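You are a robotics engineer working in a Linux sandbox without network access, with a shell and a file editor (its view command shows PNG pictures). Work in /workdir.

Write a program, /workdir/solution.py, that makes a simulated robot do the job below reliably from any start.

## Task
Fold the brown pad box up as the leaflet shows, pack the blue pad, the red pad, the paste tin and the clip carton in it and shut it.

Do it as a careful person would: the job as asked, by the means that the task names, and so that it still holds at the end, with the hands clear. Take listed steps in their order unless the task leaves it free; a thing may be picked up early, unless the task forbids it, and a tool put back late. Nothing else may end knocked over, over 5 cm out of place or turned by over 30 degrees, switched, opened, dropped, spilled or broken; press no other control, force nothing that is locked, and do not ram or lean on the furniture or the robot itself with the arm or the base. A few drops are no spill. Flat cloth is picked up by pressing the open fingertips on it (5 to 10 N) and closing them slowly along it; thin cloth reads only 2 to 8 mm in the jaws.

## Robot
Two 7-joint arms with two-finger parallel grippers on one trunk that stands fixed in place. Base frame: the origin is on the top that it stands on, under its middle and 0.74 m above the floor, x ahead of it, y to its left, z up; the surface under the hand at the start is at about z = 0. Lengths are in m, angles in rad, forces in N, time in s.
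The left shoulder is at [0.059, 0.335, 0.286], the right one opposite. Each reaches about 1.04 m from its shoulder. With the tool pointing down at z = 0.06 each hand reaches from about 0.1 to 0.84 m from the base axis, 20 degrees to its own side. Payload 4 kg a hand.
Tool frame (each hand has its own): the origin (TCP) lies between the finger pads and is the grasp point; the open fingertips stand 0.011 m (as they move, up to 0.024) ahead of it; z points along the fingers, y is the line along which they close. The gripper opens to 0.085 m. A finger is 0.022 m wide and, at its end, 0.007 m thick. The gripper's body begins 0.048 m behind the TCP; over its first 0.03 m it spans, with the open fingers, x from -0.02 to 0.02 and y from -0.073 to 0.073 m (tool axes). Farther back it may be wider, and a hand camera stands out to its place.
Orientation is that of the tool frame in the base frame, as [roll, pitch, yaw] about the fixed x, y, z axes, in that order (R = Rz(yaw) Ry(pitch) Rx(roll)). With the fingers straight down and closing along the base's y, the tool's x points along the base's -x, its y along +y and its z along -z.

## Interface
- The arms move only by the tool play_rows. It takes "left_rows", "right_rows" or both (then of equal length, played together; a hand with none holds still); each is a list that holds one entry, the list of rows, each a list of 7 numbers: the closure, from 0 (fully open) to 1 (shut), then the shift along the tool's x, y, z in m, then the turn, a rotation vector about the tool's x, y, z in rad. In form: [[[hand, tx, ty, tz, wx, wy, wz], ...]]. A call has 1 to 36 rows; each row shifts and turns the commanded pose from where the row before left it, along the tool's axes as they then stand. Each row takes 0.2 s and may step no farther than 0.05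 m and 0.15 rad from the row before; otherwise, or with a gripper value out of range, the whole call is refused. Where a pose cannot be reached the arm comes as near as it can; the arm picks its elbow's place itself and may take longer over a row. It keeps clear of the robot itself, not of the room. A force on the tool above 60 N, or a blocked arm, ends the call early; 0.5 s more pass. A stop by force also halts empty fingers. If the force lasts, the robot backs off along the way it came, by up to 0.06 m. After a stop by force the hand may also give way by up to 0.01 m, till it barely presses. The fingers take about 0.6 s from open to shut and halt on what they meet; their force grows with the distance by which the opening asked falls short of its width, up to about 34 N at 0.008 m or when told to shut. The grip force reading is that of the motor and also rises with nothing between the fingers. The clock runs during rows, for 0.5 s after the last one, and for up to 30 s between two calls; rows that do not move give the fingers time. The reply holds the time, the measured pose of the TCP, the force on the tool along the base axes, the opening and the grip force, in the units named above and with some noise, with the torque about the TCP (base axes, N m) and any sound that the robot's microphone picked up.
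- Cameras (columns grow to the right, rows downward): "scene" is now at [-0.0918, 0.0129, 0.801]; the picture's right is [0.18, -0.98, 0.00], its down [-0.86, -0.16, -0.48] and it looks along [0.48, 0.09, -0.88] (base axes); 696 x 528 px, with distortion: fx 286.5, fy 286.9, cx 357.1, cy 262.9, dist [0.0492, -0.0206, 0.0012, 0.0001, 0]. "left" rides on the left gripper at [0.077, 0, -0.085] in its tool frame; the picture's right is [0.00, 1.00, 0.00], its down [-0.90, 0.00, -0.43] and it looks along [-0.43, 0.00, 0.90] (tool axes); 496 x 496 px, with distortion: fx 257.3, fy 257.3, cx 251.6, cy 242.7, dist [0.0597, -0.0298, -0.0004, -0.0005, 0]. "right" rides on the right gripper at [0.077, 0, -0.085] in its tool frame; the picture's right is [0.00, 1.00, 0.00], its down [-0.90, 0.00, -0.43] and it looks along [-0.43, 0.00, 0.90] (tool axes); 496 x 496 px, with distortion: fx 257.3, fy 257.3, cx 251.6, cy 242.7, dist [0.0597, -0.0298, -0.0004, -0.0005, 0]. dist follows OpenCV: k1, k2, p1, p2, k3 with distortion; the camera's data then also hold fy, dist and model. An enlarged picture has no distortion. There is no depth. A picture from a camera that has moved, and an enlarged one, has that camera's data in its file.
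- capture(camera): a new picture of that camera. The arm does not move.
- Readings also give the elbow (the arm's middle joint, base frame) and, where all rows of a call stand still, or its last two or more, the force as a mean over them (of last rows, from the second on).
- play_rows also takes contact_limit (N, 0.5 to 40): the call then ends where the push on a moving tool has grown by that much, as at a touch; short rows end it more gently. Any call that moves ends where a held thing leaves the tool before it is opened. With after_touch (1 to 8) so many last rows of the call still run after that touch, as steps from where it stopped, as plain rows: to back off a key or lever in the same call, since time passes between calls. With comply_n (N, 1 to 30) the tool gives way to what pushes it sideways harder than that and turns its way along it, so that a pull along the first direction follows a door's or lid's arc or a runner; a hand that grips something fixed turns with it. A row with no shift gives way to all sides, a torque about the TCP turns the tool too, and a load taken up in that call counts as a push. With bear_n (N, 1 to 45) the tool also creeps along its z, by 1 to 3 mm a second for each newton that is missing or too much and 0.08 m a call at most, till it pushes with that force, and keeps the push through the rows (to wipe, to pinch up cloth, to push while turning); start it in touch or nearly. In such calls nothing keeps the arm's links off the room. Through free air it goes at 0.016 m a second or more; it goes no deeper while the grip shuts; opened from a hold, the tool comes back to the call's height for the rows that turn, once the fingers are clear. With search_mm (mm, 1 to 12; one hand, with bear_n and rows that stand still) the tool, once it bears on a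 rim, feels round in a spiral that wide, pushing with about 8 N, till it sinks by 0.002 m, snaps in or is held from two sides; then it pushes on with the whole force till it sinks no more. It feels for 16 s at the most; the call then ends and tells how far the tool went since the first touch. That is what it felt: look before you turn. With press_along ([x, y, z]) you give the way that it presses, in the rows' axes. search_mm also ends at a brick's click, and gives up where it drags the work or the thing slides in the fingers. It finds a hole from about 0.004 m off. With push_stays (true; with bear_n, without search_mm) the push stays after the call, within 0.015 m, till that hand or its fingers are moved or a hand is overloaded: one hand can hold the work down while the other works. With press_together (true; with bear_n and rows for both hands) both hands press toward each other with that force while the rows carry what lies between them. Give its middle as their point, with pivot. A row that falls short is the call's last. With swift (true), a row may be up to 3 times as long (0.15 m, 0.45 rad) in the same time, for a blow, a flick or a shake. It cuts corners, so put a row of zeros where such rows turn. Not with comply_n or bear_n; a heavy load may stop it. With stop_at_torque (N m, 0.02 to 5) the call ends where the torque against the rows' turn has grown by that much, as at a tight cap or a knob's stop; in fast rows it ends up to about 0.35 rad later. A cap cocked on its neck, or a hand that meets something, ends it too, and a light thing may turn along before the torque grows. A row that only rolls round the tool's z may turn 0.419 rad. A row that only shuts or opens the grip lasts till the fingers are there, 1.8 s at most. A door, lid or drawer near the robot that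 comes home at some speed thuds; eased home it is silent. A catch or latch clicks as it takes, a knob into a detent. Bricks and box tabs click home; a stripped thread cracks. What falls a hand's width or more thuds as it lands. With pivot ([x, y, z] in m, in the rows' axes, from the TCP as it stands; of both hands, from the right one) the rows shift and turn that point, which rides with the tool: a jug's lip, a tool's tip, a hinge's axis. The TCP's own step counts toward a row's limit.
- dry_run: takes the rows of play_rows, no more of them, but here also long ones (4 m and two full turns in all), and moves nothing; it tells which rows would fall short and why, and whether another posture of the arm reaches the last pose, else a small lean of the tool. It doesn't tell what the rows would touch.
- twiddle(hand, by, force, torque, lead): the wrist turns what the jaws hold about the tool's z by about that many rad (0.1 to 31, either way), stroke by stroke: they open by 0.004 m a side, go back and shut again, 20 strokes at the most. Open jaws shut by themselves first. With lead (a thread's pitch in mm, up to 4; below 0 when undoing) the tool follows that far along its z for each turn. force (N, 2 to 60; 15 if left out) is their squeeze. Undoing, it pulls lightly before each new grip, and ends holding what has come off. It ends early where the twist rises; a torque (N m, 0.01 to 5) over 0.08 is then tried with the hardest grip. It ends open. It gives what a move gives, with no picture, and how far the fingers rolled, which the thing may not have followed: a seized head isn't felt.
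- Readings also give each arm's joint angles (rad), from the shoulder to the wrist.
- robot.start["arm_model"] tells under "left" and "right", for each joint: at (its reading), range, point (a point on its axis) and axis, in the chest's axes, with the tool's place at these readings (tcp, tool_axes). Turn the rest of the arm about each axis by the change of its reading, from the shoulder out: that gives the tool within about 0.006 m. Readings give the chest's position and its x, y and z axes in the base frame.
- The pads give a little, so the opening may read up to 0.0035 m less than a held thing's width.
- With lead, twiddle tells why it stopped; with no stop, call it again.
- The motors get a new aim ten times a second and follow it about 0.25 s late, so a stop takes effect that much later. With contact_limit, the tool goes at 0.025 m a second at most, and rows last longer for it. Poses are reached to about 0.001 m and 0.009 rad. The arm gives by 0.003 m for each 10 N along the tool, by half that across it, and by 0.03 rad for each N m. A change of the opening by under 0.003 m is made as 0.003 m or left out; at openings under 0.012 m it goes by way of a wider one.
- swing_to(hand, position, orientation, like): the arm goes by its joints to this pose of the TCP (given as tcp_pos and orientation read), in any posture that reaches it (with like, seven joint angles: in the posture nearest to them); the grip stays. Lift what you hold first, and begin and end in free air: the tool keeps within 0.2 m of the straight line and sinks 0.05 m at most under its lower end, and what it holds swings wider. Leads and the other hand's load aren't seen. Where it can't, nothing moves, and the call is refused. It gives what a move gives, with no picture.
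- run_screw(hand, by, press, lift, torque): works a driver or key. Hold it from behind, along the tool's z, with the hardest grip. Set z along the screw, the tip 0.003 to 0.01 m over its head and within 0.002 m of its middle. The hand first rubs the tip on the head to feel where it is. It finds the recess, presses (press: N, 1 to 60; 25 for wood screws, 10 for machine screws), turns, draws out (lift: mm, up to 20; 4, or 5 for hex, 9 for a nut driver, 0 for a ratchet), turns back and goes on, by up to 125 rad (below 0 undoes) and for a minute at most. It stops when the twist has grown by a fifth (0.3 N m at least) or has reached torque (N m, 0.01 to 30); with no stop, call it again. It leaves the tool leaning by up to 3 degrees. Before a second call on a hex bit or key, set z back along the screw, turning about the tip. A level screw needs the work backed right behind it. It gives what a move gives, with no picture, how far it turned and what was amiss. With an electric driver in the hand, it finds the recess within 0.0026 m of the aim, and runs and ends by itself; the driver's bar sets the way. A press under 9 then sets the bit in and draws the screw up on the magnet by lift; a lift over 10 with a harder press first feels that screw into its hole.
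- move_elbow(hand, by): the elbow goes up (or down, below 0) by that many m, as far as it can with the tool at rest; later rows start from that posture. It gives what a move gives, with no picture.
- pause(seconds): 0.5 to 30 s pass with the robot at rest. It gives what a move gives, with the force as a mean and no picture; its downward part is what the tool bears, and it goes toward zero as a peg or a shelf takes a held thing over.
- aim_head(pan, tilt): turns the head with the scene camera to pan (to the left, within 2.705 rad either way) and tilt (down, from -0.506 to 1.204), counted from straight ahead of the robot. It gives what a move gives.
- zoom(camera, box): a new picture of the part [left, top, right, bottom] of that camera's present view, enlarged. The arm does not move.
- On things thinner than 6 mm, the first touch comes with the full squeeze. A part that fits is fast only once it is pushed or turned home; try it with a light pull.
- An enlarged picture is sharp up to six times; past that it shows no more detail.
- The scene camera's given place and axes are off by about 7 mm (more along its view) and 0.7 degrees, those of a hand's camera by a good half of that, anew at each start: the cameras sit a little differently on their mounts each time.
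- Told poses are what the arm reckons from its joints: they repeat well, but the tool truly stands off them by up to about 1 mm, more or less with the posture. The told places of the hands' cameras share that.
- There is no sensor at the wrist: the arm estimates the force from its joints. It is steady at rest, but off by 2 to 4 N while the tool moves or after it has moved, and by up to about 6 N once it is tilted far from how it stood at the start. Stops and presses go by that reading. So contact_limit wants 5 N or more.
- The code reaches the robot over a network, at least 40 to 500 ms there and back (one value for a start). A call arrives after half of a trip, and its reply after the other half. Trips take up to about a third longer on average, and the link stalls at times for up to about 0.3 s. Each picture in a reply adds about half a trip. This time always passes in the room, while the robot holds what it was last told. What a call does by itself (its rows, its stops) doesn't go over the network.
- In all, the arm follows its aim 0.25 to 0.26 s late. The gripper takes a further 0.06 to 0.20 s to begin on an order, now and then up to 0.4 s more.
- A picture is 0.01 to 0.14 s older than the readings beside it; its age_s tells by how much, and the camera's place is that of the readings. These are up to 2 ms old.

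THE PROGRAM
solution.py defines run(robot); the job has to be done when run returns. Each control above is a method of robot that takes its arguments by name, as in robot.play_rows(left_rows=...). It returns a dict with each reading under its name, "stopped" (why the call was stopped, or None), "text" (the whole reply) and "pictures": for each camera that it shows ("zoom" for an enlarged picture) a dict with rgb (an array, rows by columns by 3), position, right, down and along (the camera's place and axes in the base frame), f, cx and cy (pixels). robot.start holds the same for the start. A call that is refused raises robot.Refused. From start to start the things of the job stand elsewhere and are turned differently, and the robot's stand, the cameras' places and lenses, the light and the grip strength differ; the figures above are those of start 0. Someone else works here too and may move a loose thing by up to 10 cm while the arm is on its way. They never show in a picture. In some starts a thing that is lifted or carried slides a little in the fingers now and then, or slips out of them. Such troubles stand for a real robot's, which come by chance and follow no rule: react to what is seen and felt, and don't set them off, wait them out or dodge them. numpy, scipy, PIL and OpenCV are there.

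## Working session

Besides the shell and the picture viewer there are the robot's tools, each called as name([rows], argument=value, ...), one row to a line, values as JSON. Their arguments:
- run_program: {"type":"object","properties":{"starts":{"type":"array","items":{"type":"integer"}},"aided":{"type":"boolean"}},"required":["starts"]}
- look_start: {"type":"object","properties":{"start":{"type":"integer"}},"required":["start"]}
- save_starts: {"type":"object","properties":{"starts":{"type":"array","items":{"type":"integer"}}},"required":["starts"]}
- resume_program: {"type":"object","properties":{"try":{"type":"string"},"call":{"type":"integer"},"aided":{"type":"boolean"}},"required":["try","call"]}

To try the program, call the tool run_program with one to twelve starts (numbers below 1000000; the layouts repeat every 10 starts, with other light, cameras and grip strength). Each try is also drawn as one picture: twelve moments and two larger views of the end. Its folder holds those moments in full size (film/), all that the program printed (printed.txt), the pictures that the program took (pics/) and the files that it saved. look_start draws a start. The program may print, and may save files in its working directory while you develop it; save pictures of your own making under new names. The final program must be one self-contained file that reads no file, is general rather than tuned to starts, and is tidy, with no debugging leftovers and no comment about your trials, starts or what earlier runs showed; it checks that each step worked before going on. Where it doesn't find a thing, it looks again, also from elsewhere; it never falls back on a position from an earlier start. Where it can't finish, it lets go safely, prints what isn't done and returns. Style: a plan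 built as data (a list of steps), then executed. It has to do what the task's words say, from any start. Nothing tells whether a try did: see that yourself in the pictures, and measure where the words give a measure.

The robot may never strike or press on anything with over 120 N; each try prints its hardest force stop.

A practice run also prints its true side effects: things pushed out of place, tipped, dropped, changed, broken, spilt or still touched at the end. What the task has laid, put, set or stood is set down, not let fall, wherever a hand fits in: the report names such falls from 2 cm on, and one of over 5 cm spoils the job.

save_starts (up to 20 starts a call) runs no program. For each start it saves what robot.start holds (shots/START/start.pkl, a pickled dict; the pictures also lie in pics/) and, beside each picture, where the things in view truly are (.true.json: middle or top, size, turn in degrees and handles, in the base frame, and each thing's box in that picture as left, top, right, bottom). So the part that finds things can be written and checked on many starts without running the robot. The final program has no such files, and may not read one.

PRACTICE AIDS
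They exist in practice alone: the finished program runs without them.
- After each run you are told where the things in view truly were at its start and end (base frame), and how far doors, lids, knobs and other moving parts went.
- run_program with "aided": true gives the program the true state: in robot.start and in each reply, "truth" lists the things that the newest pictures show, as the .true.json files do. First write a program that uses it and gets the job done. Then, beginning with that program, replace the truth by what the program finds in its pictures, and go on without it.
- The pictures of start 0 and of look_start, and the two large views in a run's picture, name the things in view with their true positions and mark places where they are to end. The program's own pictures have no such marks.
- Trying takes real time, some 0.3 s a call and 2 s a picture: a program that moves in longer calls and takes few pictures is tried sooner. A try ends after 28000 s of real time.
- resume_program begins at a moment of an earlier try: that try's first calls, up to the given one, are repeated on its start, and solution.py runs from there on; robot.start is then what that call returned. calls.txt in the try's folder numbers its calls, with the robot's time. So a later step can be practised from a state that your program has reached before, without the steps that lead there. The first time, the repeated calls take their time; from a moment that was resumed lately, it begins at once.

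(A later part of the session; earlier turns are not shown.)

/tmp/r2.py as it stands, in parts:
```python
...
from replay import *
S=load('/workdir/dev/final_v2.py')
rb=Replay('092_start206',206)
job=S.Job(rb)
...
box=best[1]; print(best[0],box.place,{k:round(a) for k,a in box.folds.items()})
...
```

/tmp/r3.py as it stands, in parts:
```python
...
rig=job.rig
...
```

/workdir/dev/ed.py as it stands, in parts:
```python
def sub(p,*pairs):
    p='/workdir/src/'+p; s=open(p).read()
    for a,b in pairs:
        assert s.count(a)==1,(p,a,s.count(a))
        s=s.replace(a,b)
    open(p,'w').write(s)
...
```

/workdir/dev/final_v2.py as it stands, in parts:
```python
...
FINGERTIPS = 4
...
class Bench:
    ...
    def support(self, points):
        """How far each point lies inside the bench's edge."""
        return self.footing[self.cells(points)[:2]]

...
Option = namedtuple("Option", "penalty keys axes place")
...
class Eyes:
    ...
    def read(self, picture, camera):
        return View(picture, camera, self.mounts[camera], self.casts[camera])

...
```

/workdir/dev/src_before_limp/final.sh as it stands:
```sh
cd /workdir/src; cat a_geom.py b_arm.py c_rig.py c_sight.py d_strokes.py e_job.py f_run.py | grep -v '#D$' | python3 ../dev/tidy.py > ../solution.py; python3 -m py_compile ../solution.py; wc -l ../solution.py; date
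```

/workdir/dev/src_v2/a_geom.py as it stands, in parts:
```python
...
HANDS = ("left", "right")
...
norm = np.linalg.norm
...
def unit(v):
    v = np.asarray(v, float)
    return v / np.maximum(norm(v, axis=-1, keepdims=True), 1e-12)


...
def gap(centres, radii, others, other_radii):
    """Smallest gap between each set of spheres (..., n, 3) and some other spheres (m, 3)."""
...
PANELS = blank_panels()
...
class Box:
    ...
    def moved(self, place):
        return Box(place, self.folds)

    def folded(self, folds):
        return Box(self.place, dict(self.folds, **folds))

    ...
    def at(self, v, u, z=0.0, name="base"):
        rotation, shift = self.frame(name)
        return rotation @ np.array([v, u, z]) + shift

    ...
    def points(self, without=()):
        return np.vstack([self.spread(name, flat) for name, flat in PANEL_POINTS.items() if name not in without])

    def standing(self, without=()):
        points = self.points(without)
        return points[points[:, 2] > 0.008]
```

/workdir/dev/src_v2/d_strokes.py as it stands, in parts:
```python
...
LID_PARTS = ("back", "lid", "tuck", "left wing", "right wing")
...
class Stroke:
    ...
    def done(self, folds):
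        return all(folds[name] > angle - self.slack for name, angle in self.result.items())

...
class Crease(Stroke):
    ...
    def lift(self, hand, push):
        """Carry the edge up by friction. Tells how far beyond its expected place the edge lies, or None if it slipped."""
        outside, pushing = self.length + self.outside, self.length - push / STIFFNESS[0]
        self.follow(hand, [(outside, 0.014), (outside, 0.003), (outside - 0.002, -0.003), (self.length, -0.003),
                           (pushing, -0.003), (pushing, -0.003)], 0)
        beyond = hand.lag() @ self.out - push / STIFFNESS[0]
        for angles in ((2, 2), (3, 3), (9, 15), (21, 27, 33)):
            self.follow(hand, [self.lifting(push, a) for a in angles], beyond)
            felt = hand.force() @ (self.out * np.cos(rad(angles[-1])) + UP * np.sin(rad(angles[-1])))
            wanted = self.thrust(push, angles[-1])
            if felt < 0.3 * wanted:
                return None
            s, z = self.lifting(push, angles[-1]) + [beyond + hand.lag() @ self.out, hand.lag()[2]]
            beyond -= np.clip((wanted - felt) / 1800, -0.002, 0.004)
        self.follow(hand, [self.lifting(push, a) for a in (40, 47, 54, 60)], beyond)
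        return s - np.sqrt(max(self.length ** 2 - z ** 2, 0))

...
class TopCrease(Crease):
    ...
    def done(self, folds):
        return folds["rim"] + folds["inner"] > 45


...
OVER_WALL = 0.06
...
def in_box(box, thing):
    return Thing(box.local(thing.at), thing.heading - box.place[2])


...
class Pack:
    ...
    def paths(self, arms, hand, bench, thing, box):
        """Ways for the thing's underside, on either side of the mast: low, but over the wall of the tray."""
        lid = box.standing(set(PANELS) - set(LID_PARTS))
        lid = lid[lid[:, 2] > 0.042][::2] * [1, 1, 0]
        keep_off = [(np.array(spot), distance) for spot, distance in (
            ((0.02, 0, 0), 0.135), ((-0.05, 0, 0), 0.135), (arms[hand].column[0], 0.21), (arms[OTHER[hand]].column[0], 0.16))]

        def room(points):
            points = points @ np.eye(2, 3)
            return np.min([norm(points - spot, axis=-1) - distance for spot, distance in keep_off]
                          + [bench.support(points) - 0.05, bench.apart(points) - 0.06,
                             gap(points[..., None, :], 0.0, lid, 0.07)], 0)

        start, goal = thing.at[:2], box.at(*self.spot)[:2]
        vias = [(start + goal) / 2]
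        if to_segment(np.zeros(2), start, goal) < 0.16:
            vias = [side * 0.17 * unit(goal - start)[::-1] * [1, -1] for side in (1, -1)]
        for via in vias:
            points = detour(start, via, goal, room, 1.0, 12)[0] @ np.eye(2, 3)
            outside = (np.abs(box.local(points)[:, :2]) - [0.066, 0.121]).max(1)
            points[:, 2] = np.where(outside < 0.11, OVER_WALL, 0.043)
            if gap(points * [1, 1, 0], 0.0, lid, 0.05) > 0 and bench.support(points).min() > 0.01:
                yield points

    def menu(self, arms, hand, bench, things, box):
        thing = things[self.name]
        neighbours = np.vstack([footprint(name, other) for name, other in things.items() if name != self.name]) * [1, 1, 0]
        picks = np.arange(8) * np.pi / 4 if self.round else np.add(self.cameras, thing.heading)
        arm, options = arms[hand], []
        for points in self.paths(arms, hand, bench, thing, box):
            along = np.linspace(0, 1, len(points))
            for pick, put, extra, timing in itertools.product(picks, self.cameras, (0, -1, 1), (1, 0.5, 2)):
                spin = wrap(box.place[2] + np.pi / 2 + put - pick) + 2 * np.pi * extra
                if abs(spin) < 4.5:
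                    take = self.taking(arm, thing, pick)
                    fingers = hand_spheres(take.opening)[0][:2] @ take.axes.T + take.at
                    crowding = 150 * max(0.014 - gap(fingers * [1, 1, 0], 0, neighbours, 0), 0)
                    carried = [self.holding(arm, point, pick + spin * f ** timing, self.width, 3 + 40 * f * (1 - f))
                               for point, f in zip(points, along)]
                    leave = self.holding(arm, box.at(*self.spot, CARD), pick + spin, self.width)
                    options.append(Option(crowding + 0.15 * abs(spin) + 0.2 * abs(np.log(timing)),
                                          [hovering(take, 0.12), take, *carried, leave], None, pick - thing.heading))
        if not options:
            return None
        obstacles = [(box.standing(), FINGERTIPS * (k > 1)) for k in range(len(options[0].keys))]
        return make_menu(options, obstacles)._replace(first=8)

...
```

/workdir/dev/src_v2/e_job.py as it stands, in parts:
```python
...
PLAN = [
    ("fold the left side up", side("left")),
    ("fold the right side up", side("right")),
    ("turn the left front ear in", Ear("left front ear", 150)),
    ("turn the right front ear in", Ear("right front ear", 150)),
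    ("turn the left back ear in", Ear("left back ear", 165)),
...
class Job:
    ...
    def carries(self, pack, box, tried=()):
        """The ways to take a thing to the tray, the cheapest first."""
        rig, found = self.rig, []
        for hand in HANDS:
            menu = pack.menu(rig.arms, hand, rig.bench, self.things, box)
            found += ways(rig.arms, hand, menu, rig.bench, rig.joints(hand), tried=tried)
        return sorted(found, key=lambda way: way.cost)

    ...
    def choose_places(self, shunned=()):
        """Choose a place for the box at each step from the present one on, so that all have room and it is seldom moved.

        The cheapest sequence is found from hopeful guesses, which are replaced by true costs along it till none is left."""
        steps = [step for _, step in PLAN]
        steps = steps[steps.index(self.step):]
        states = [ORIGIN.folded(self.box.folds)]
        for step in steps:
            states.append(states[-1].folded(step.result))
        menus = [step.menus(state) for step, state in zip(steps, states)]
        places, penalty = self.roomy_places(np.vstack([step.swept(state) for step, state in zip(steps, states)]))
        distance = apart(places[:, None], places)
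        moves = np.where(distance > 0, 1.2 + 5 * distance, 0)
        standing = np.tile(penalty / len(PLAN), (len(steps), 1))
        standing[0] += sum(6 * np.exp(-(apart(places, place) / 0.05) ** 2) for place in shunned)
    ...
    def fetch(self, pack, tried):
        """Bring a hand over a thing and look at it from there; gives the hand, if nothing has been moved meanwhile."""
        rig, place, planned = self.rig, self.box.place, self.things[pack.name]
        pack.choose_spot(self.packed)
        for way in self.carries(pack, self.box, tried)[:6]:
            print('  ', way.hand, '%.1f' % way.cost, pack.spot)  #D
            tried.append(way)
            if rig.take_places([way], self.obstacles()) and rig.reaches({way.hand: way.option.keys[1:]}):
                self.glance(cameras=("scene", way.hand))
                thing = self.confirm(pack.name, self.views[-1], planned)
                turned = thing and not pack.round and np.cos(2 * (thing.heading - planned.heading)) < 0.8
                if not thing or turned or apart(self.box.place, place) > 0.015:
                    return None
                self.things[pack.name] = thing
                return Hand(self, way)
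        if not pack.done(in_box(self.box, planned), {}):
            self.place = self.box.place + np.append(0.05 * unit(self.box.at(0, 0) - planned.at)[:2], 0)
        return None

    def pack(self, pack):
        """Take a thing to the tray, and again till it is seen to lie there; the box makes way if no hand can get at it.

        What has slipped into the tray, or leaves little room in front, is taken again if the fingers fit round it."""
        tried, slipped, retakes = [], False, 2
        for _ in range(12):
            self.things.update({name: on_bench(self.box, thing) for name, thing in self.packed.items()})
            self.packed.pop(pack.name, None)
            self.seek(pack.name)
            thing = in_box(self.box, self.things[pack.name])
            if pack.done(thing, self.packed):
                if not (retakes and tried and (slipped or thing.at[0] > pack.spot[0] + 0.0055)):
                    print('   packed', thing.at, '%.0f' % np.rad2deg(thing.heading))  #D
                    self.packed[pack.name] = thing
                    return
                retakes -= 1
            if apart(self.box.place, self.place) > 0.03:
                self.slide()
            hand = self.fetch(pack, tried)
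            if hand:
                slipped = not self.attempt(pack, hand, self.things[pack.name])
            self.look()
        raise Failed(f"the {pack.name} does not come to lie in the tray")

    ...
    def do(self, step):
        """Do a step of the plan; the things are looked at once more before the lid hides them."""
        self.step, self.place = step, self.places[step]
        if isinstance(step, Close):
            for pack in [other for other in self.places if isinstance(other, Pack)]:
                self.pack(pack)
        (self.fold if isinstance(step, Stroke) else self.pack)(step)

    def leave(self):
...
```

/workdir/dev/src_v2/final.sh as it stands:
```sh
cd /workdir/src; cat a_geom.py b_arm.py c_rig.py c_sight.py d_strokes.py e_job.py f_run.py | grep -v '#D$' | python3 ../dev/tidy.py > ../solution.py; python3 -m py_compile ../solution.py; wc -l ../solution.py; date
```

```bash
cd /workdir/dev; PYTHONPATH=. python3 - <<'EOF'
from ed import *
sub('d_strokes.py',
('''        """Ways for the thing's underside, on either side of the mast: low, but over the wall of the tray."""
        lid = box.standing(set(PANELS) - set(LID_PARTS))
        lid = lid[lid[:, 2] > 0.042][::2] * [1, 1, 0]
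''','''        """(penalty, way) for the thing's underside, on either side of the mast: low, over the bench and round the lid."""
        lid = box.standing(set(PANELS) - set(LID_PARTS))
        lid, tops = np.split(lid[lid[:, 2] > 0.042][::2] @ np.eye(3)[:, [0, 1, 2, 2]] * [1, 1, 0, 1], [3], 1)
'''),
('''            if gap(points * [1, 1, 0], 0.0, lid, 0.05) > 0 and bench.support(points).min() > 0.01:
                yield points
''','''            distances = norm(points[:, None] * [1, 1, 0] - lid, axis=-1)
            if distances.min(initial=1) < 0.05:
                points[:, 2] = np.maximum(points[:, 2], ((tops + 0.012) * (distances < 0.1)).max(1))
            yield 40 * (points[:, 2].max() - OVER_WALL) + 100 * max(0.02 - bench.support(points).min(), 0), points
'''),
("        for points in self.paths(arms, hand, bench, thing, box):", "        for risk, points in self.paths(arms, hand, bench, thing, box):"),
("Option(crowding + 0.15 * abs(spin)", "Option(risk + crowding + 0.15 * abs(spin)"),
("""        if not options:
            return None
        obstacles = [(box.standing(), FINGERTIPS * (k > 1))""", """        obstacles = [(box.standing(), FINGERTIPS * (k > 1))"""),
)
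sub('d_strokes.py',
("""        lid, tops = np.split(lid[lid[:, 2] > 0.042][::2] @ np.eye(3)[:, [0, 1, 2, 2]] * [1, 1, 0, 1], [3], 1)
""","""        lid = lid[lid[:, 2] > 0.042][::2]
        lid, tops = lid * [1, 1, 0], lid[:, 2]
"""))
sub('e_job.py',
("""        steps = steps[steps.index(self.step):]
""","""        steps = [step for step in steps[steps.index(self.step):] if not (isinstance(step, Pack) and step.name in self.packed)]
"""),
("""        if not pack.done(in_box(self.box, planned), {}):
            self.place = self.box.place + np.append(0.05 * unit(self.box.at(0, 0) - planned.at)[:2], 0)
        return None
""","""        return None
"""),
("""        tried, slipped, retakes = [], False, 2
        for _ in range(12):
""","""        tried, slipped, retakes, misses = [], False, 2, 0
        for _ in range(12):
"""),
("""                retakes -= 1
""","""                retakes -= 1
            elif misses % 3 == 2 and not pack.done(thing, {}):
                self.choose_places([self.box.place])
"""),
("""            if hand:
                slipped""","""            misses = 0 if hand else misses + 1
            if hand:
                slipped"""),
("""        self.step, self.place = step, self.places[step]
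        if isinstance(step, Close):
            for pack in [other for other in self.places if isinstance(other, Pack)]:
                self.pack(pack)
        (self.fold if isinstance(step, Stroke) else self.pack)(step)
""","""        checks = [other for _, other in PLAN if isinstance(other, Pack) and isinstance(step, Close)]
        for part in (*checks, step):
            self.step, self.place = part, self.places[part]
            (self.fold if isinstance(part, Stroke) else self.pack)(part)
"""),
)
EOF
cd ..; sh src/final.sh; sed -i "s#load('/workdir/dev/final_v2.py')#load()#" /tmp/r2.py; cat > /tmp/r4.py <<'EOF'
exec(open('/tmp/r3.py').read().split("import time")[0])
import time
for back in (10,15,20,25,30,35,45):
  for lid in (-5,0,5,10):
    b2=box.folded({'back':back,'lid':lid})
    ws=job.carries(pack,b2)
    print(back,lid,['%.1f %.3f'%(r,p[:,2].max()) for h in S.HANDS[1:] for r,p in pack.paths(rig.arms,h,b,job.things[pack.name],b2)],len(ws),'%.1f'%ws[0].cost if ws else '',end=' | ')
  print()
EOF
python3 /tmp/r4.py; grep -n "def gap" -A16 src/a_geom.py
```

```text
2626 ../solution.py
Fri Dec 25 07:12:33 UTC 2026
{'left': (array([ 1.67778358, -0.30496419, -0.24134503,  2.24180998, -0.07661711,
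        1.19675011, -1.69284009]), np.float64(7.199627464787185e-07)), 'right': (array([ 0.26709269,  0.51000009, -0.12860236,  1.85977786,  0.08843216,
        0.77842261,  1.91704041]), np.float64(2.9253400780482314e-06))}
left [-0.01621002  0.1795929   0.26206343]
right [ 0.45502569 -0.18056655  0.12024999]
10 -5 ['0.0 0.060'] 36 0.5 | 10 0 ['0.4 0.070'] 36 0.9 | 10 5 ['0.9 0.081'] 36 1.4 | 10 10 ['1.3 0.093'] 36 1.8 | 
15 -5 ['0.6 0.075'] 36 1.1 | 15 0 ['1.0 0.085'] 36 1.5 | 15 5 ['1.4 0.096'] 36 2.0 | 15 10 ['0.0 0.060'] 36 0.5 | 
20 -5 ['1.1 0.089'] 36 1.7 | 20 0 ['1.6 0.100'] 36 2.1 | 20 5 ['0.0 0.060'] 36 0.5 | 20 10 ['0.0 0.060'] 36 0.5 | 
25 -5 ['0.0 0.060'] 36 0.5 | 25 0 ['2.2 0.114'] 36 2.7 | 25 5 ['0.0 0.060'] 36 0.5 | 25 10 ['0.0 0.060'] 36 0.5 | 
30 -5 ['0.0 0.060'] 36 0.5 | 30 0 ['0.0 0.060'] 36 0.5 | 30 5 ['0.0 0.060'] 36 0.5 | 30 10 ['3.4 0.145'] 36 3.9 | 
35 -5 ['0.0 0.060'] 36 0.5 | 35 0 ['0.0 0.060'] 36 0.5 | 35 5 ['3.5 0.148'] 36 4.0 | 35 10 ['3.8 0.156'] 36 4.3 | 
45 -5 ['0.0 0.060'] 36 0.5 | 45 0 ['0.0 0.060'] 36 0.5 | 45 5 ['0.0 0.060'] 36 0.5 | 45 10 ['0.0 0.060'] 36 0.5 | 
72:def gap(centres, radii, others, other_radii):
73-    """Smallest gap between each set of spheres (..., n, 3) and some other spheres (m, 3)."""
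74-    if not len(others) or not len(centres):
75-        return np.full(centres.shape[:-2], 1.0)
76-    a, b = centres.reshape(-1, 3).astype(np.float32), others.astype(np.float32)
77-    nearest = []
78-    for part in np.array_split(a, 1 + len(a) * len(b) // 200000):
79-        square = (part * part).sum(1)[:, None] + (b * b).sum(1) - 2 * part @ b.T
80-        nearest.append((np.sqrt(np.maximum(square, 0)) - np.float32(other_radii)).min(1))
81-    return (np.concatenate(nearest).reshape(centres.shape[:-1]) - radii).min(-1)
82-
83-
84-def outside_by(hull, points):
85-    """How far points lie outside a level convex outline; below zero inside it."""
86-    return (points[..., :2] @ hull.equations[:, :2].T + hull.equations[:, 2]).max(-1)
87-
88-
```

```bash
cd /workdir/dev; PYTHONPATH=. python3 - <<'EOF'
from ed import *
sub('d_strokes.py',
("""                             gap(points[..., None, :], 0.0, lid, 0.07)], 0)""","""                             3 * gap(points[..., None, :], 0.0, lid, 0.068)], 0)"""))
EOF
cd ..; sh src/final.sh; cat >> /tmp/r4.py <<'EOF'
print()
rng=np.random.default_rng(1); n=0
for k in range(60):
    b2=box.folded({'back':rng.uniform(8,35),'lid':rng.uniform(-3,10)}).moved(np.array([rng.uniform(0.37,0.41),rng.uniform(-0.22,-0.14),-0.78+rng.normal(0,0.04)]))
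    pk=S.PLAN[13+k%4][1]
    (r,p),=pk.paths(rig.arms,'right',b,job.things[pk.name],b2)
    lid=b2.standing(set(S.PANELS)-set(S.LID_PARTS)); lid=lid[lid[:,2]>0.042]*[1,1,0]
    print('%.1f/%.0f/%.0f/%.0f'%(r,p[:,2].max()*1e3,1e3*S.gap(p*[1,1,0],0,lid,0),1e3*b.support(p).min()),end='  ')
EOF
python3 /tmp/r4.py | tail -9
```

```text
2626 ../solution.py
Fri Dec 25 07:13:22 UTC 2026
10 -5 ['0.0 0.060'] 36 0.5 | 10 0 ['0.4 0.070'] 36 0.9 | 10 5 ['0.9 0.081'] 36 1.4 | 10 10 ['0.0 0.060'] 36 0.5 | 
15 -5 ['0.6 0.075'] 36 1.1 | 15 0 ['1.0 0.085'] 36 1.5 | 15 5 ['0.0 0.060'] 36 0.5 | 15 10 ['0.0 0.060'] 36 0.5 | 
20 -5 ['1.1 0.089'] 36 1.7 | 20 0 ['0.0 0.060'] 36 0.5 | 20 5 ['0.0 0.060'] 36 0.5 | 20 10 ['2.4 0.120'] 36 2.9 | 
25 -5 ['0.0 0.060'] 36 0.5 | 25 0 ['2.2 0.114'] 36 2.7 | 25 5 ['2.6 0.124'] 28 3.6 | 25 10 ['0.0 0.060'] 36 0.5 | 
30 -5 ['2.3 0.117'] 36 2.8 | 30 0 ['0.0 0.060'] 34 0.5 | 30 5 ['0.0 0.060'] 36 0.5 | 30 10 ['3.4 0.145'] 36 3.9 | 
35 -5 ['0.0 0.060'] 36 0.5 | 35 0 ['0.0 0.060'] 36 0.5 | 35 5 ['3.5 0.148'] 32 4.0 | 35 10 ['3.8 0.156'] 36 4.3 | 
45 -5 ['0.0 0.060'] 0  | 45 0 ['0.0 0.060'] 8 3.7 | 45 5 ['0.0 0.060'] 2 3.7 | 45 10 ['0.0 0.060'] 36 0.5 | 

0.0/60/68/75  0.0/60/68/62  0.0/60/69/50  0.0/60/71/62  0.0/60/67/50  0.0/60/68/62  0.0/60/60/62  0.0/60/59/88  0.0/60/64/62  0.0/60/67/75  0.0/60/67/50  3.4/144/8/75  0.0/60/55/88  0.0/60/69/50  0.0/60/68/62  3.0/134/5/75  0.0/60/68/75  0.0/60/64/62  0.0/60/68/88  0.0/60/59/88  0.0/60/68/62  0.0/60/64/38  0.0/60/61/62  0.0/60/62/62  0.0/60/65/62  0.0/60/57/100  0.0/60/67/50  0.0/60/66/50  0.0/60/69/75  0.0/60/68/50  0.0/60/68/50  0.0/60/68/75  0.0/60/66/38  0.0/60/68/75  0.0/60/69/62  0.5/73/6/62  0.0/60/58/50  0.0/60/60/38  0.0/60/66/50  0.0/60/60/100  0.0/60/68/75  0.0/60/67/50  0.0/60/63/38  0.0/60/67/75  0.0/60/65/50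  0.0/60/68/75  0.0/60/67/50  2.9/132/3/62  0.0/60/69/50  0.0/60/71/50  0.0/60/62/62  0.0/60/69/88  0.0/60/62/75  0.0/60/59/62  0.0/60/70/50  0.0/60/67/50  0.0/60/69/62  0.0/60/64/50  0.0/60/70/50  0.0/60/69/88  
```

```bash
cd /workdir; ls; wc -l src/*.py solution.py; cat src/e_job.py
```

```text
__pycache__
dev
pics
runs
shots
solution.py
src
src_old
start0
   195 src/a_geom.py
   266 src/b_arm.py
   269 src/c_rig.py
   481 src/c_sight.py
   958 src/d_strokes.py
   474 src/e_job.py
    14 src/f_run.py
     4 src/m1.py
    12 src/m2.py
     7 src/m3.py
    18 src/m4.py
    16 src/m5.py
    43 src/m6.py
     8 src/m7.py
     6 src/m8.py
     4 src/mr.py
   113 src/x_dev.py
  2626 solution.py
  5514 total

# ---------------------------------------------------------------- the job

def side(name):
    return Crease(name + " side", (0, 0.04, -0.04), 145, 88, carried=(name + " front ear", name + " back ear"), press=25)


def wing(name):
    return Crease(name + " wing", (0, 0.012, -0.012), 160, 97, LID_SPOTS, press=10)


PLAN = [
    ("fold the left side up", side("left")),
    ("fold the right side up", side("right")),
    ("turn the left front ear in", Ear("left front ear", 150)),
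    ("turn the right front ear in", Ear("right front ear", 150)),
    ("turn the left back ear in", Ear("left back ear", 165)),
    ("turn the right back ear in", Ear("right back ear", 165)),
    ("crease the top of the front wall", TopCrease()),
    ("raise the front wall", RaiseFront()),
    ("roll it over the ears till its tabs sit in the slots", Pinch()),
    ("fold the left wing of the lid up", wing("left")),
    ("fold the right wing of the lid up", wing("right")),
    ("fold the tuck of the lid up", TuckCrease()),
    ("raise the back wall", RaiseBack()),
    ("pack the blue pad", Pack("blue pad", 0.045, False, (-0.03, -0.054))),
    ("pack the red pad", Pack("red pad", 0.045, False, (-0.03, 0.054))),
    ("pack the paste tin", Pack("paste tin", 0.044, True, (0.0205, 0.055))),
    ("pack the clip carton", Pack("clip carton", 0.07, True, (0.0205, -0.035))),
    ("shut the lid", Close()),
]


def around(point, radius):
    return point + radius * np.array([AHEAD, LEFT, -AHEAD, -LEFT])


class Job:
    """What is known of the box and the things, and how each kind of step is done and checked."""

    def __init__(self, robot):
        self.rig = Rig(robot)
        self.eyes = Eyes(self.rig)
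        self.box, self.firm, self.views = ORIGIN, {}, []
        self.things, self.packed, self.misses = {}, {}, dict.fromkeys(LOOKS, 0)
        self.step, self.places, self.place = PLAN[0][1], {}, None

    # ------------------------------------------------------------ looking

    def glance(self, guesses=({},), loose=(), cameras=CAMERAS, least=0.55):
        """Follow the box from where the arms stand, from each guess at its folds; the loose creases may stand anyhow.

        Gives the best fit and those that do about as well, or none if the pictures do not show the box clearly."""
        boxes = [self.box.folded(guess) for guess in guesses]
        views = self.views = self.eyes.look(np.vstack([box.points() for box in boxes]), cameras)
        note(self, views, 'look', loose)  #D
        fits = [track(box, views, self.firm) for box in boxes]
        if loose:
            fits += [align(unfolded(fit, views, loose), views, self.firm) for fit in fits]
        scores = np.array([evidence(fit, views) for fit in fits])
        check(self, fits[scores.argmax()], views, loose, fits, scores)  #D
        fits = [fits[n] for n in np.argsort(-scores) if scores[n] > scores.max() - 15]
        if clearness(fits[0], views) < least:
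            return []
        self.box = fits[0]
        return fits

    def face_box(self):
        self.eyes.face(self.box.at(-0.05, 0))

    def look(self, guesses=({},), loose=()):
        """Find the box: where it was, then with the arms out of the way, then with its folds sprung back, then anywhere."""
        for attempt in range(5):
            if attempt:
                self.stand_clear(room=0.05 * attempt)
            if attempt > 1:
                loose = tuple(name for name in PANELS if name in loose or self.box.folds[name] > 8 and name not in self.firm)
            if attempt > 2:
                self.box = discover(self.box, self.eyes.panorama(0.4 * (attempt - 3)), self.firm)
                self.face_box()
            fits = self.glance(guesses, loose)
            if fits:
                return fits
        raise Failed("the box is not to be seen")

    def sighting(self, name, views, expected, radius, least=0.55):
        """The thing where the pictures show it on the bench, within a radius of the expected place and at its height; or None."""
        found = recognise(name, views, expected, radius, self.rig.bench)
        check_thing(self, name, views, found, expected, radius)  #D
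        return found[0][1] if found and found[0][0] > least else None

    def confirm(self, name, view, expected):
        """The thing as a hand's camera shows it. Where that keeps missing what the head has just seen, the head is trusted."""
        thing = self.sighting(name, [view], expected, 0.02, CLOSE_UP)
        self.misses[name] += thing is None
        return thing or (expected if self.misses[name] > 3 else None)

    def spot(self, name, views, expected=ANYWHERE, radius=0.65):
        """A thing that may lie on the board or lower, or None; its likeliest places are looked at enlarged."""
        bench, judged = self.rig.bench, []
        found = recognise(name, views, at_height(expected, 0.007), radius, bench)
        check_thing(self, name, views, found, at_height(expected, 0.007), radius)  #D
        for score, guess in found:
            if score > 0.3 and len(judged) < 3 and all(norm(guess.at - other.at) > 0.03 for other in judged):
                judged.append(guess)
                floor = 0.012 if bench.board[Bench.cells(guess.at)[:2]] or not bench.board.any() else 0.002
                thing = self.sighting(name, views + [self.eyes.closeup(around(guess.at, 0.07))], at_height(guess, floor), 0.03)
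                if thing:
                    return thing
        return None

    def seek(self, name):
        """Find a thing: near where it was, then with the arms out of the way, then anywhere on the bench."""
        last = self.things[name]
        for attempt in range(4):
            if attempt:
                self.stand_clear(last.at, 0.06 * attempt)
            if attempt > 1:
                thing = self.spot(name, self.eyes.panorama(0.4 * (attempt - 2)))
                self.face_box()
            else:
                thing = self.spot(name, self.eyes.look(around(last.at, 0.13), CAMERAS), last, 0.15 + 0.05 * attempt)
            if thing:
                self.things[name] = thing
                return
        raise Failed(f"the {name} is not to be seen")

    def look_round(self):
        """Find the box, the things and the clear part of the bench; the arms go out of the way if one is not seen."""
        rig, eyes = self.rig, self.eyes
        for attempt, offset in enumerate((0, 0.4, -0.3)):
            if attempt:
                self.stand_clear(0.3 * AHEAD, 0.1 * attempt)
            views = eyes.panorama(offset)
            note(self, views, 'round', ())  #D
            box = eyes.learn(discover(ORIGIN, views, self.firm), views)
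            views = [eyes.read(view.picture, "scene") for view in views]
            rig.bench = survey(views, rig.shape(), np.zeros(GROUND.shape[:2], bool))
            self.things = {name: self.spot(name, views) for name in LOOKS}
            self.box = box or ORIGIN
            if box and all(self.things.values()) and self.glance(cameras=("scene",)):
                rig.bench = survey(views, rig.shape(), board_under(self.things.values()))
                return
        raise Failed("the box or one of the things is not to be seen")

    def calibrate(self, hands):
        """Look at the flat blank from two opposite sides, which shows how the cameras sit on their mounts."""
        rig = self.rig
        menu = make_menu([Option(6 * norm(np.add(spot, (0.03, 0))),
                                 [Pose([*spot, 0.2] + 0.03 * level(a), tool_axes(-UP, level(a)), 0.0)], None, a)
                          for spot in grid((-0.1, -0.03, 0.04, 0.1), (-0.07, 0, 0.07)) for a in np.arange(12) * np.pi / 6])

        def cost(couple):
            a, b = couple
            return a.cost + b.cost + 2 * np.cos(a.option.place - b.option.place) + 0.1 * np.abs(a.joints - b.joints).max()

        for _ in range(3):
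            self.face_box()
            views = []
            for hand in hands:
                found = ways(rig.arms, hand, placed(menu, self.box), rig.bench, rig.joints(hand))
                for way in min(itertools.combinations(found[:150], 2), key=cost, default=()):
                    if rig.take_places([way], self.obstacles()):
                        views.append(self.eyes.view(hand))
            self.stand_clear()
            views += self.eyes.look(self.box.points(), ("scene",))
            note(self, views, 'calib', ())  #D
            box = self.eyes.learn(self.box, views)
            if box:
                self.box = box
                check(self, box, views)  #D
                return
            self.look()
        raise Failed("the cameras do not agree on where the box lies")

    def obstacles(self):
        return self.box.standing()

    # ------------------------------------------------------------ choosing

    def teams(self, stroke, menus, box, count=1, now=False, tried=()):
        """The cheapest ways to do a stroke, as (cost, worker, helper); now counts in the travel from the present postures."""
        rig, found = self.rig, []

        def ways_of(hand, menu, most):
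            return ways(rig.arms, hand, placed(menu, box), rig.bench, rig.joints(hand) if now else None, most, tried)

        for hand, other in OTHER.items():
            workers = ways_of(hand, menus[0], 80 if now else 30)
            if len(menus) == 1:
                found += [(way.cost, way) for way in workers]
            elif workers:
                found += pairs(workers, ways_of(other, menus[1], 300), stroke, count)
        return sorted(found, key=lambda team: team[0])[:count]

    def carries(self, pack, box, tried=()):
        """The ways to take a thing to the tray, the cheapest first."""
        rig, found = self.rig, []
        for hand in HANDS:
            menu = pack.menu(rig.arms, hand, rig.bench, self.things, box)
            found += ways(rig.arms, hand, menu, rig.bench, rig.joints(hand), tried=tried)
        return sorted(found, key=lambda way: way.cost)

    def roomy_places(self, swept):
        """The present place, then those where the blank lies on the bench and its flaps clear the robot, with penalties."""
        bench, arms = self.rig.bench, self.rig.arms.values()
        places = np.array([self.box.place, *itertools.product(CELLS[24:-24:2], CELLS[16:-16:2], rad(np.arange(-180, 180, 15)))])
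        body, flat = (np.vstack([ORIGIN.spread(name, PANELS[name].outline) for name in names])
                      for names in (("base", "lid"), PANELS))
        places = places[bench.support(scattered(body, places)).min(1) > 0.01]
        margin = bench.margin(scattered(flat, places)).min(1)
        places, margin = places[margin > 0.012], margin[margin > 0.012]
        swept = np.unique(np.round(swept / 0.03), axis=0) * 0.03
        room = to_capsules(scattered(swept, places), 0, MAST + [arm.column for arm in arms])
        far = np.max([norm(places[:, :2] - arm.shoulder[:2], axis=1) for arm in arms], 0)
        penalty = (6 * np.maximum(1 - room / 0.14, 0) ** 2 + 3 * np.maximum(1 - margin / 0.06, 0) ** 2
                   + 10 * np.maximum(far - 0.65, 0))
        order = np.argsort(penalty + 2 * apart(places, self.box.place))
        order = order[room[order] > 0.03][:300]
        here = penalty[order][apart(places[order], self.box.place) == 0]
        return np.vstack([self.box.place, places[order]]), np.append(here.min(initial=np.inf), penalty[order])

    def awkwardness(self, step, box, menus):
        """How much more a step costs at a place than where there is plenty of room."""
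        found = [team[0] for team in self.teams(step, menus, box)] if menus else [way.cost for way in self.carries(step, box)]
        return max(min(found, default=np.inf) - step.fair, 0)

    def choose_places(self, shunned=()):
        """Choose a place for the box at each step from the present one on, so that all have room and it is seldom moved.

        The cheapest sequence is found from hopeful guesses, which are replaced by true costs along it till none is left."""
        steps = [step for _, step in PLAN]
        steps = [step for step in steps[steps.index(self.step):] if not (isinstance(step, Pack) and step.name in self.packed)]
        states = [ORIGIN.folded(self.box.folds)]
        for step in steps:
            states.append(states[-1].folded(step.result))
        menus = [step.menus(state) for step, state in zip(steps, states)]
        places, penalty = self.roomy_places(np.vstack([step.swept(state) for step, state in zip(steps, states)]))
        distance = apart(places[:, None], places)
        moves = np.where(distance > 0, 1.2 + 5 * distance, 0)
        standing = np.tile(penalty / len(PLAN), (len(steps), 1))
        standing[0] += sum(6 * np.exp(-(apart(places, place) / 0.05) ** 2) for place in shunned)
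        extra, known = np.zeros(standing.shape), np.zeros(standing.shape, bool)
        trouble, checked = np.ones(len(steps)), set()
        count = 0; t0 = time.time()  #D
        while True:
            total, sources = np.where(np.arange(len(places)), np.inf, 0), []
            for k in range(len(steps)):
                through = total[:, None] + moves * (1 if len(states[k].standing()) else 0.4)
                sources.append(through.argmin(0))
                total = through.min(0) + extra[k] + standing[k]
            if not np.isfinite(total.min()):
                raise Failed("there is no room to work on the box")
            path = [total.argmin()]
            for source in sources[:0:-1]:
                path.insert(0, source[path[0]])
            doubts = [k for k, n in enumerate(path) if not known[k, n]]
            tows = [(k, a, b) for k, (a, b) in enumerate(zip([0] + path, path))
                    if a != b and (k, a, b) not in checked and len(states[k].standing())]
            if tows:
                k, a, b = tows[0]
                checked.add(tows[0])
                if self.course(states[k].moved(places[a]), places[b])[1] > 0.003:
                    moves += 3 * np.exp(-(distance[a, :, None] ** 2 + distance[b] ** 2) / 0.06 ** 2) * (distance > 0)
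                    moves[a, b] += 30
                    print('   no tow', k, places[a], places[b])  #D
            elif doubts:
                k = max(doubts, key=trouble.__getitem__)
                n = path[k]
                cost = self.awkwardness(steps[k], states[k].moved(places[n]), menus[k])
                extra[k] = np.where(known[k], extra[k], np.maximum(extra[k], min(cost, 4) * np.exp(-(distance[n] / 0.05) ** 2)))
                extra[k, n], known[k, n] = cost + cost ** 2 / 4, True
                trouble[k] += 0.3 * (min(cost, 8) - trouble[k])
                count += 1  #D
            else:
                print('places', total.min(), count, len(places), '%.0fs' % (time.time() - t0), extra[range(len(path)), path].round(1))  #D
                for k, n in enumerate(path): (k == 0 or n != path[k - 1]) and print('   from', k, places[n] * [1, 1, 57.3])  #D
                self.places.update(zip(steps, places[path]))
                self.place = self.places[self.step]
                return

    # ------------------------------------------------------------ doing

    def course(self, box, goal):
        """Places that lead the box to a goal, and by how much it comes too near to something on the way."""
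        rig, here, shape = self.rig, box.place, box.moved(ORIGIN.place)
        rim = np.vstack([shape.spread(name, panel.outline) for name, panel in PANELS.items()])
        standing = np.unique(np.round(shape.standing() / 0.02), axis=0) * 0.02
        middles = np.array([[0.0, 0, 0], [-0.1, 0, 0]])
        posts = MAST[:-1] + [arm.column for arm in rig.arms.values()]

        def room(places):
            free = to_capsules(scattered(standing, places), 0.02, posts) if len(standing) else 1
            return np.minimum(np.minimum(rig.bench.margin(scattered(rim, places)).min(-1) - 0.02, free),
                              rig.bench.support(scattered(middles, places)).min(-1) - 0.06)

        spin = wrap(goal[2] - here[2])
        goals = [np.append(goal[:2], here[2] + a) for a in (spin, spin - 2 * np.pi * np.sign(spin))[:1 + (abs(spin) > 2)]]
        path = np.linspace(here, goals[0], 25)
        least = min(room(path[[0, -1]]).min(), 0)
        if room(path).min() < least - 0.002:
            path = min((detour(here, (here + end) / 2, end, room, np.array([1, 1, 0.2]), 24) for end in goals),
                       key=lambda found: found[1])[0]
        return path, least - room(path).min() - 0.005

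    def slide(self):
        """Bring the box to the place chosen for the work, in as few legs as the arms' reach allows.

        Once the lid is up, the sides cannot be pinched any more and the box stays where it is."""
        kind = Tow if len(self.box.standing()) else Slide
        for leg in range(8):
            if apart(self.box.place, self.place) < kind.tolerance + 0.002 * leg or self.box.folds["back"] > 60:
                return
            course, found = self.course(self.box, self.place)[0], []
            for share in (24, 18, 12, 6):
                stroke = kind(self.box, course[:share + 1:3])
                found += [(cost + (24 - share) / 3, course[share], stroke, team)
                          for cost, *team in self.teams(stroke, stroke.menus(self.box), self.box, 2, True)]
                if any(entry[0] < (30 - share) / 3 for entry in found):
                    break
            for _, goal, stroke, team in sorted(found, key=lambda entry: entry[0])[:5]:
                print('slide', self.box.place, '->', goal, [(w.hand, w.option.place) for w in team])  #D
                hands = self.take_up(stroke, team)
                if hands:
                    if apart(self.box.place, course[0]) < 0.012:
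                        if self.attempt(stroke, *hands):
                            self.box = self.box.moved(goal)
                        self.look()
                    break
            else:
                return

    def take_up(self, stroke, team):
        """Bring the hands over the box and look at it from there; gives the hands, if the arms can go on."""
        hands = [Hand(self, way) for way in team]
        if self.rig.take_places(team[::-1], self.obstacles()) and self.rig.reaches(stroke.rehearsal(*hands)):
            if self.glance(stroke.starts):
                return hands
            self.look(stroke.starts)
        return None

    def attempt(self, step, hand, *others):
        """Go through a step and lift the hands; tells whether nothing got in its way."""
        finished = False
        try:
            step.perform(hand, *others)
            finished = True
        except (Stuck, self.rig.robot.Refused) as trouble:
            print(f"  {trouble}")
        finally:
            if not finished:
                step.let_go(hand)
            self.rig.rise(hand.name, OTHER[hand.name])
        return finished

    def stand_clear(self, point=None, room=0.02):
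        """Take both arms away from the box, or from a point, and out of the head's sight of it."""
        points = self.box.points()[::12] if point is None else around(point * [1, 1, 0], 0.06)
        sight = np.linspace(points, MAST[-1][0], 8)[:-2].reshape(-1, 3)
        for hand in HANDS * 2:
            self.rig.stand_aside(hand, sight, self.obstacles(), room)

    def approach(self, stroke, tried):
        """Bring both hands over the box for a stroke; ways like those tried before are shunned."""
        shunned = []
        for attempt in range(12):
            if attempt in (4, 8):
                shunned += [self.box.place, self.place]
                self.choose_places(shunned)
            if apart(self.box.place, self.place) > (0.02 if attempt else 0.03):
                self.slide()
            planned = self.box.place
            found = self.teams(stroke, stroke.menus(self.box), self.box, 3, True, tried)
            print('  costs', ['%.1f' % f[0] for f in found])  #D
            if not found or found[0][0] > stroke.fair + 2.5 and not attempt:
                continue
            _, *team = found[0]
            print('  ', *['%s z%s x%s %s c%.1f' % (w.hand, w.option.axes[:, 2].round(2), w.option.axes[:, 0].round(1), w.option.place, w.cost) for w in team])  #D
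            hands = self.take_up(stroke, team)
            if apart(self.box.place, planned) > 0.015:
                continue
            tried += team
            if hands:
                return hands
        raise Failed("the arms find no way to the box")

    def fold(self, stroke):
        """Do a stroke, and again till the box shows its result."""
        tried = []
        for _ in range(5):
            hands = self.approach(stroke, tried)
            guesses = [{**self.box.folds, **stroke.held, **outcome} for outcome in stroke.outcomes()]
            finished = self.attempt(stroke, *hands)
            fits = self.glance(guesses, stroke.moving)
            if len({stroke.done(fit.folds) for fit in fits}) != 1:
                self.stand_clear()
                fits = self.look(guesses, stroke.moving)
            show(self.rig, hands[0].name, 'REST')  #D
            for fit in fits:
                if stroke.done(fit.folds) and (finished or not stroke.locks):
                    self.box = fit.folded(stroke.locks)
                    self.firm.update(stroke.locks)
                    return
            print('   AGAIN')  #D
            if stroke.remedies and not stroke.remedies[0].done(self.box.folds):
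                for remedy in stroke.remedies:
                    print('   REMEDY', type(remedy).__name__)  #D
                    self.fold(remedy)
        raise Failed("the card does not stay as it should")

    def fetch(self, pack, tried):
        """Bring a hand over a thing and look at it from there; gives the hand, if nothing has been moved meanwhile."""
        rig, place, planned = self.rig, self.box.place, self.things[pack.name]
        pack.choose_spot(self.packed)
        for way in self.carries(pack, self.box, tried)[:6]:
            print('  ', way.hand, '%.1f' % way.cost, pack.spot)  #D
            tried.append(way)
            if rig.take_places([way], self.obstacles()) and rig.reaches({way.hand: way.option.keys[1:]}):
                self.glance(cameras=("scene", way.hand))
                thing = self.confirm(pack.name, self.views[-1], planned)
                turned = thing and not pack.round and np.cos(2 * (thing.heading - planned.heading)) < 0.8
                if not thing or turned or apart(self.box.place, place) > 0.015:
                    return None
                self.things[pack.name] = thing
                return Hand(self, way)
        return None

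    def pack(self, pack):
        """Take a thing to the tray, and again till it is seen to lie there; the box makes way if no hand can get at it.

        What has slipped into the tray, or leaves little room in front, is taken again if the fingers fit round it."""
        tried, slipped, retakes, misses = [], False, 2, 0
        for _ in range(12):
            self.things.update({name: on_bench(self.box, thing) for name, thing in self.packed.items()})
            self.packed.pop(pack.name, None)
            self.seek(pack.name)
            thing = in_box(self.box, self.things[pack.name])
            if pack.done(thing, self.packed):
                if not (retakes and tried and (slipped or thing.at[0] > pack.spot[0] + 0.0055)):
                    print('   packed', thing.at, '%.0f' % np.rad2deg(thing.heading))  #D
                    self.packed[pack.name] = thing
                    return
                retakes -= 1
            elif misses % 3 == 2 and not pack.done(thing, {}):
                self.choose_places([self.box.place])
            if apart(self.box.place, self.place) > 0.03:
                self.slide()
            hand = self.fetch(pack, tried)
            misses = 0 if hand else misses + 1
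            if hand:
                slipped = not self.attempt(pack, hand, self.things[pack.name])
            self.look()
        raise Failed(f"the {pack.name} does not come to lie in the tray")

    def prepare(self):
        """Find everything, and bring the blank to where there is room to fold it."""
        self.look_round()
        self.calibrate(("left",))
        self.choose_places()
        self.slide()
        self.calibrate(HANDS)

    def do(self, step):
        """Do a step of the plan; the things are looked at once more before the lid hides them."""
        checks = [other for _, other in PLAN if isinstance(other, Pack) and isinstance(step, Close)]
        for part in (*checks, step):
            self.step, self.place = part, self.places[part]
            (self.fold if isinstance(part, Stroke) else self.pack)(part)

    def leave(self):
        """Take the hands away from the work."""
        self.rig.rise(*HANDS)
        if self.rig.bench:
            self.stand_clear()
```

```bash
cd /workdir; grep -n "^class \|^def " src/d_strokes.py; cat /tmp/r4.py
```

```text
9:def grid(vs, us):
22:def half_span(axes, way):
27:def stylus(point, axes, *normals):
33:def edge_on(point, axes, toward, normal):
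41:def free_leans(leans, count=8, cameras=4):
49:def square_leans(out, sideways, outward, cameras=(0, 1, 2, 3)):
56:class Hand:
95:class Stroke:
179:class Hold(Stroke):
195:class Crease(Stroke):
300:class TopCrease(Crease):
318:class TuckCrease(Crease):
332:class Ear(Stroke):
370:class Raise(Stroke):
403:class RaiseFront(Raise):
424:class RaiseBack(Raise):
443:class Pinch(Stroke):
502:class Reopen(Stroke):
535:class Close(Stroke):
632:class Tuck(Stroke):
684:def detour(start, via, goal, room, scale, count):
701:class Slide(Stroke):
739:class Tow(Slide):
776:def footprint(name, thing):
784:def in_box(box, thing):
788:def on_bench(box, thing):
792:class Pack:
exec(open('/tmp/r3.py').read().split("import time")[0])
import time
for back in (10,15,20,25,30,35,45):
  for lid in (-5,0,5,10):
    b2=box.folded({'back':back,'lid':lid})
    ws=job.carries(pack,b2)
    print(back,lid,['%.1f %.3f'%(r,p[:,2].max()) for h in S.HANDS[1:] for r,p in pack.paths(rig.arms,h,b,job.things[pack.name],b2)],len(ws),'%.1f'%ws[0].cost if ws else '',end=' | ')
  print()
print()
rng=np.random.default_rng(1); n=0
for k in range(60):
    b2=box.folded({'back':rng.uniform(8,35),'lid':rng.uniform(-3,10)}).moved(np.array([rng.uniform(0.37,0.41),rng.uniform(-0.22,-0.14),-0.78+rng.normal(0,0.04)]))
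    pk=S.PLAN[13+k%4][1]
    (r,p),=pk.paths(rig.arms,'right',b,job.things[pk.name],b2)
    lid=b2.standing(set(S.PANELS)-set(S.LID_PARTS)); lid=lid[lid[:,2]>0.042]*[1,1,0]
    print('%.1f/%.0f/%.0f/%.0f'%(r,p[:,2].max()*1e3,1e3*S.gap(p*[1,1,0],0,lid,0),1e3*b.support(p).min()),end='  ')
```

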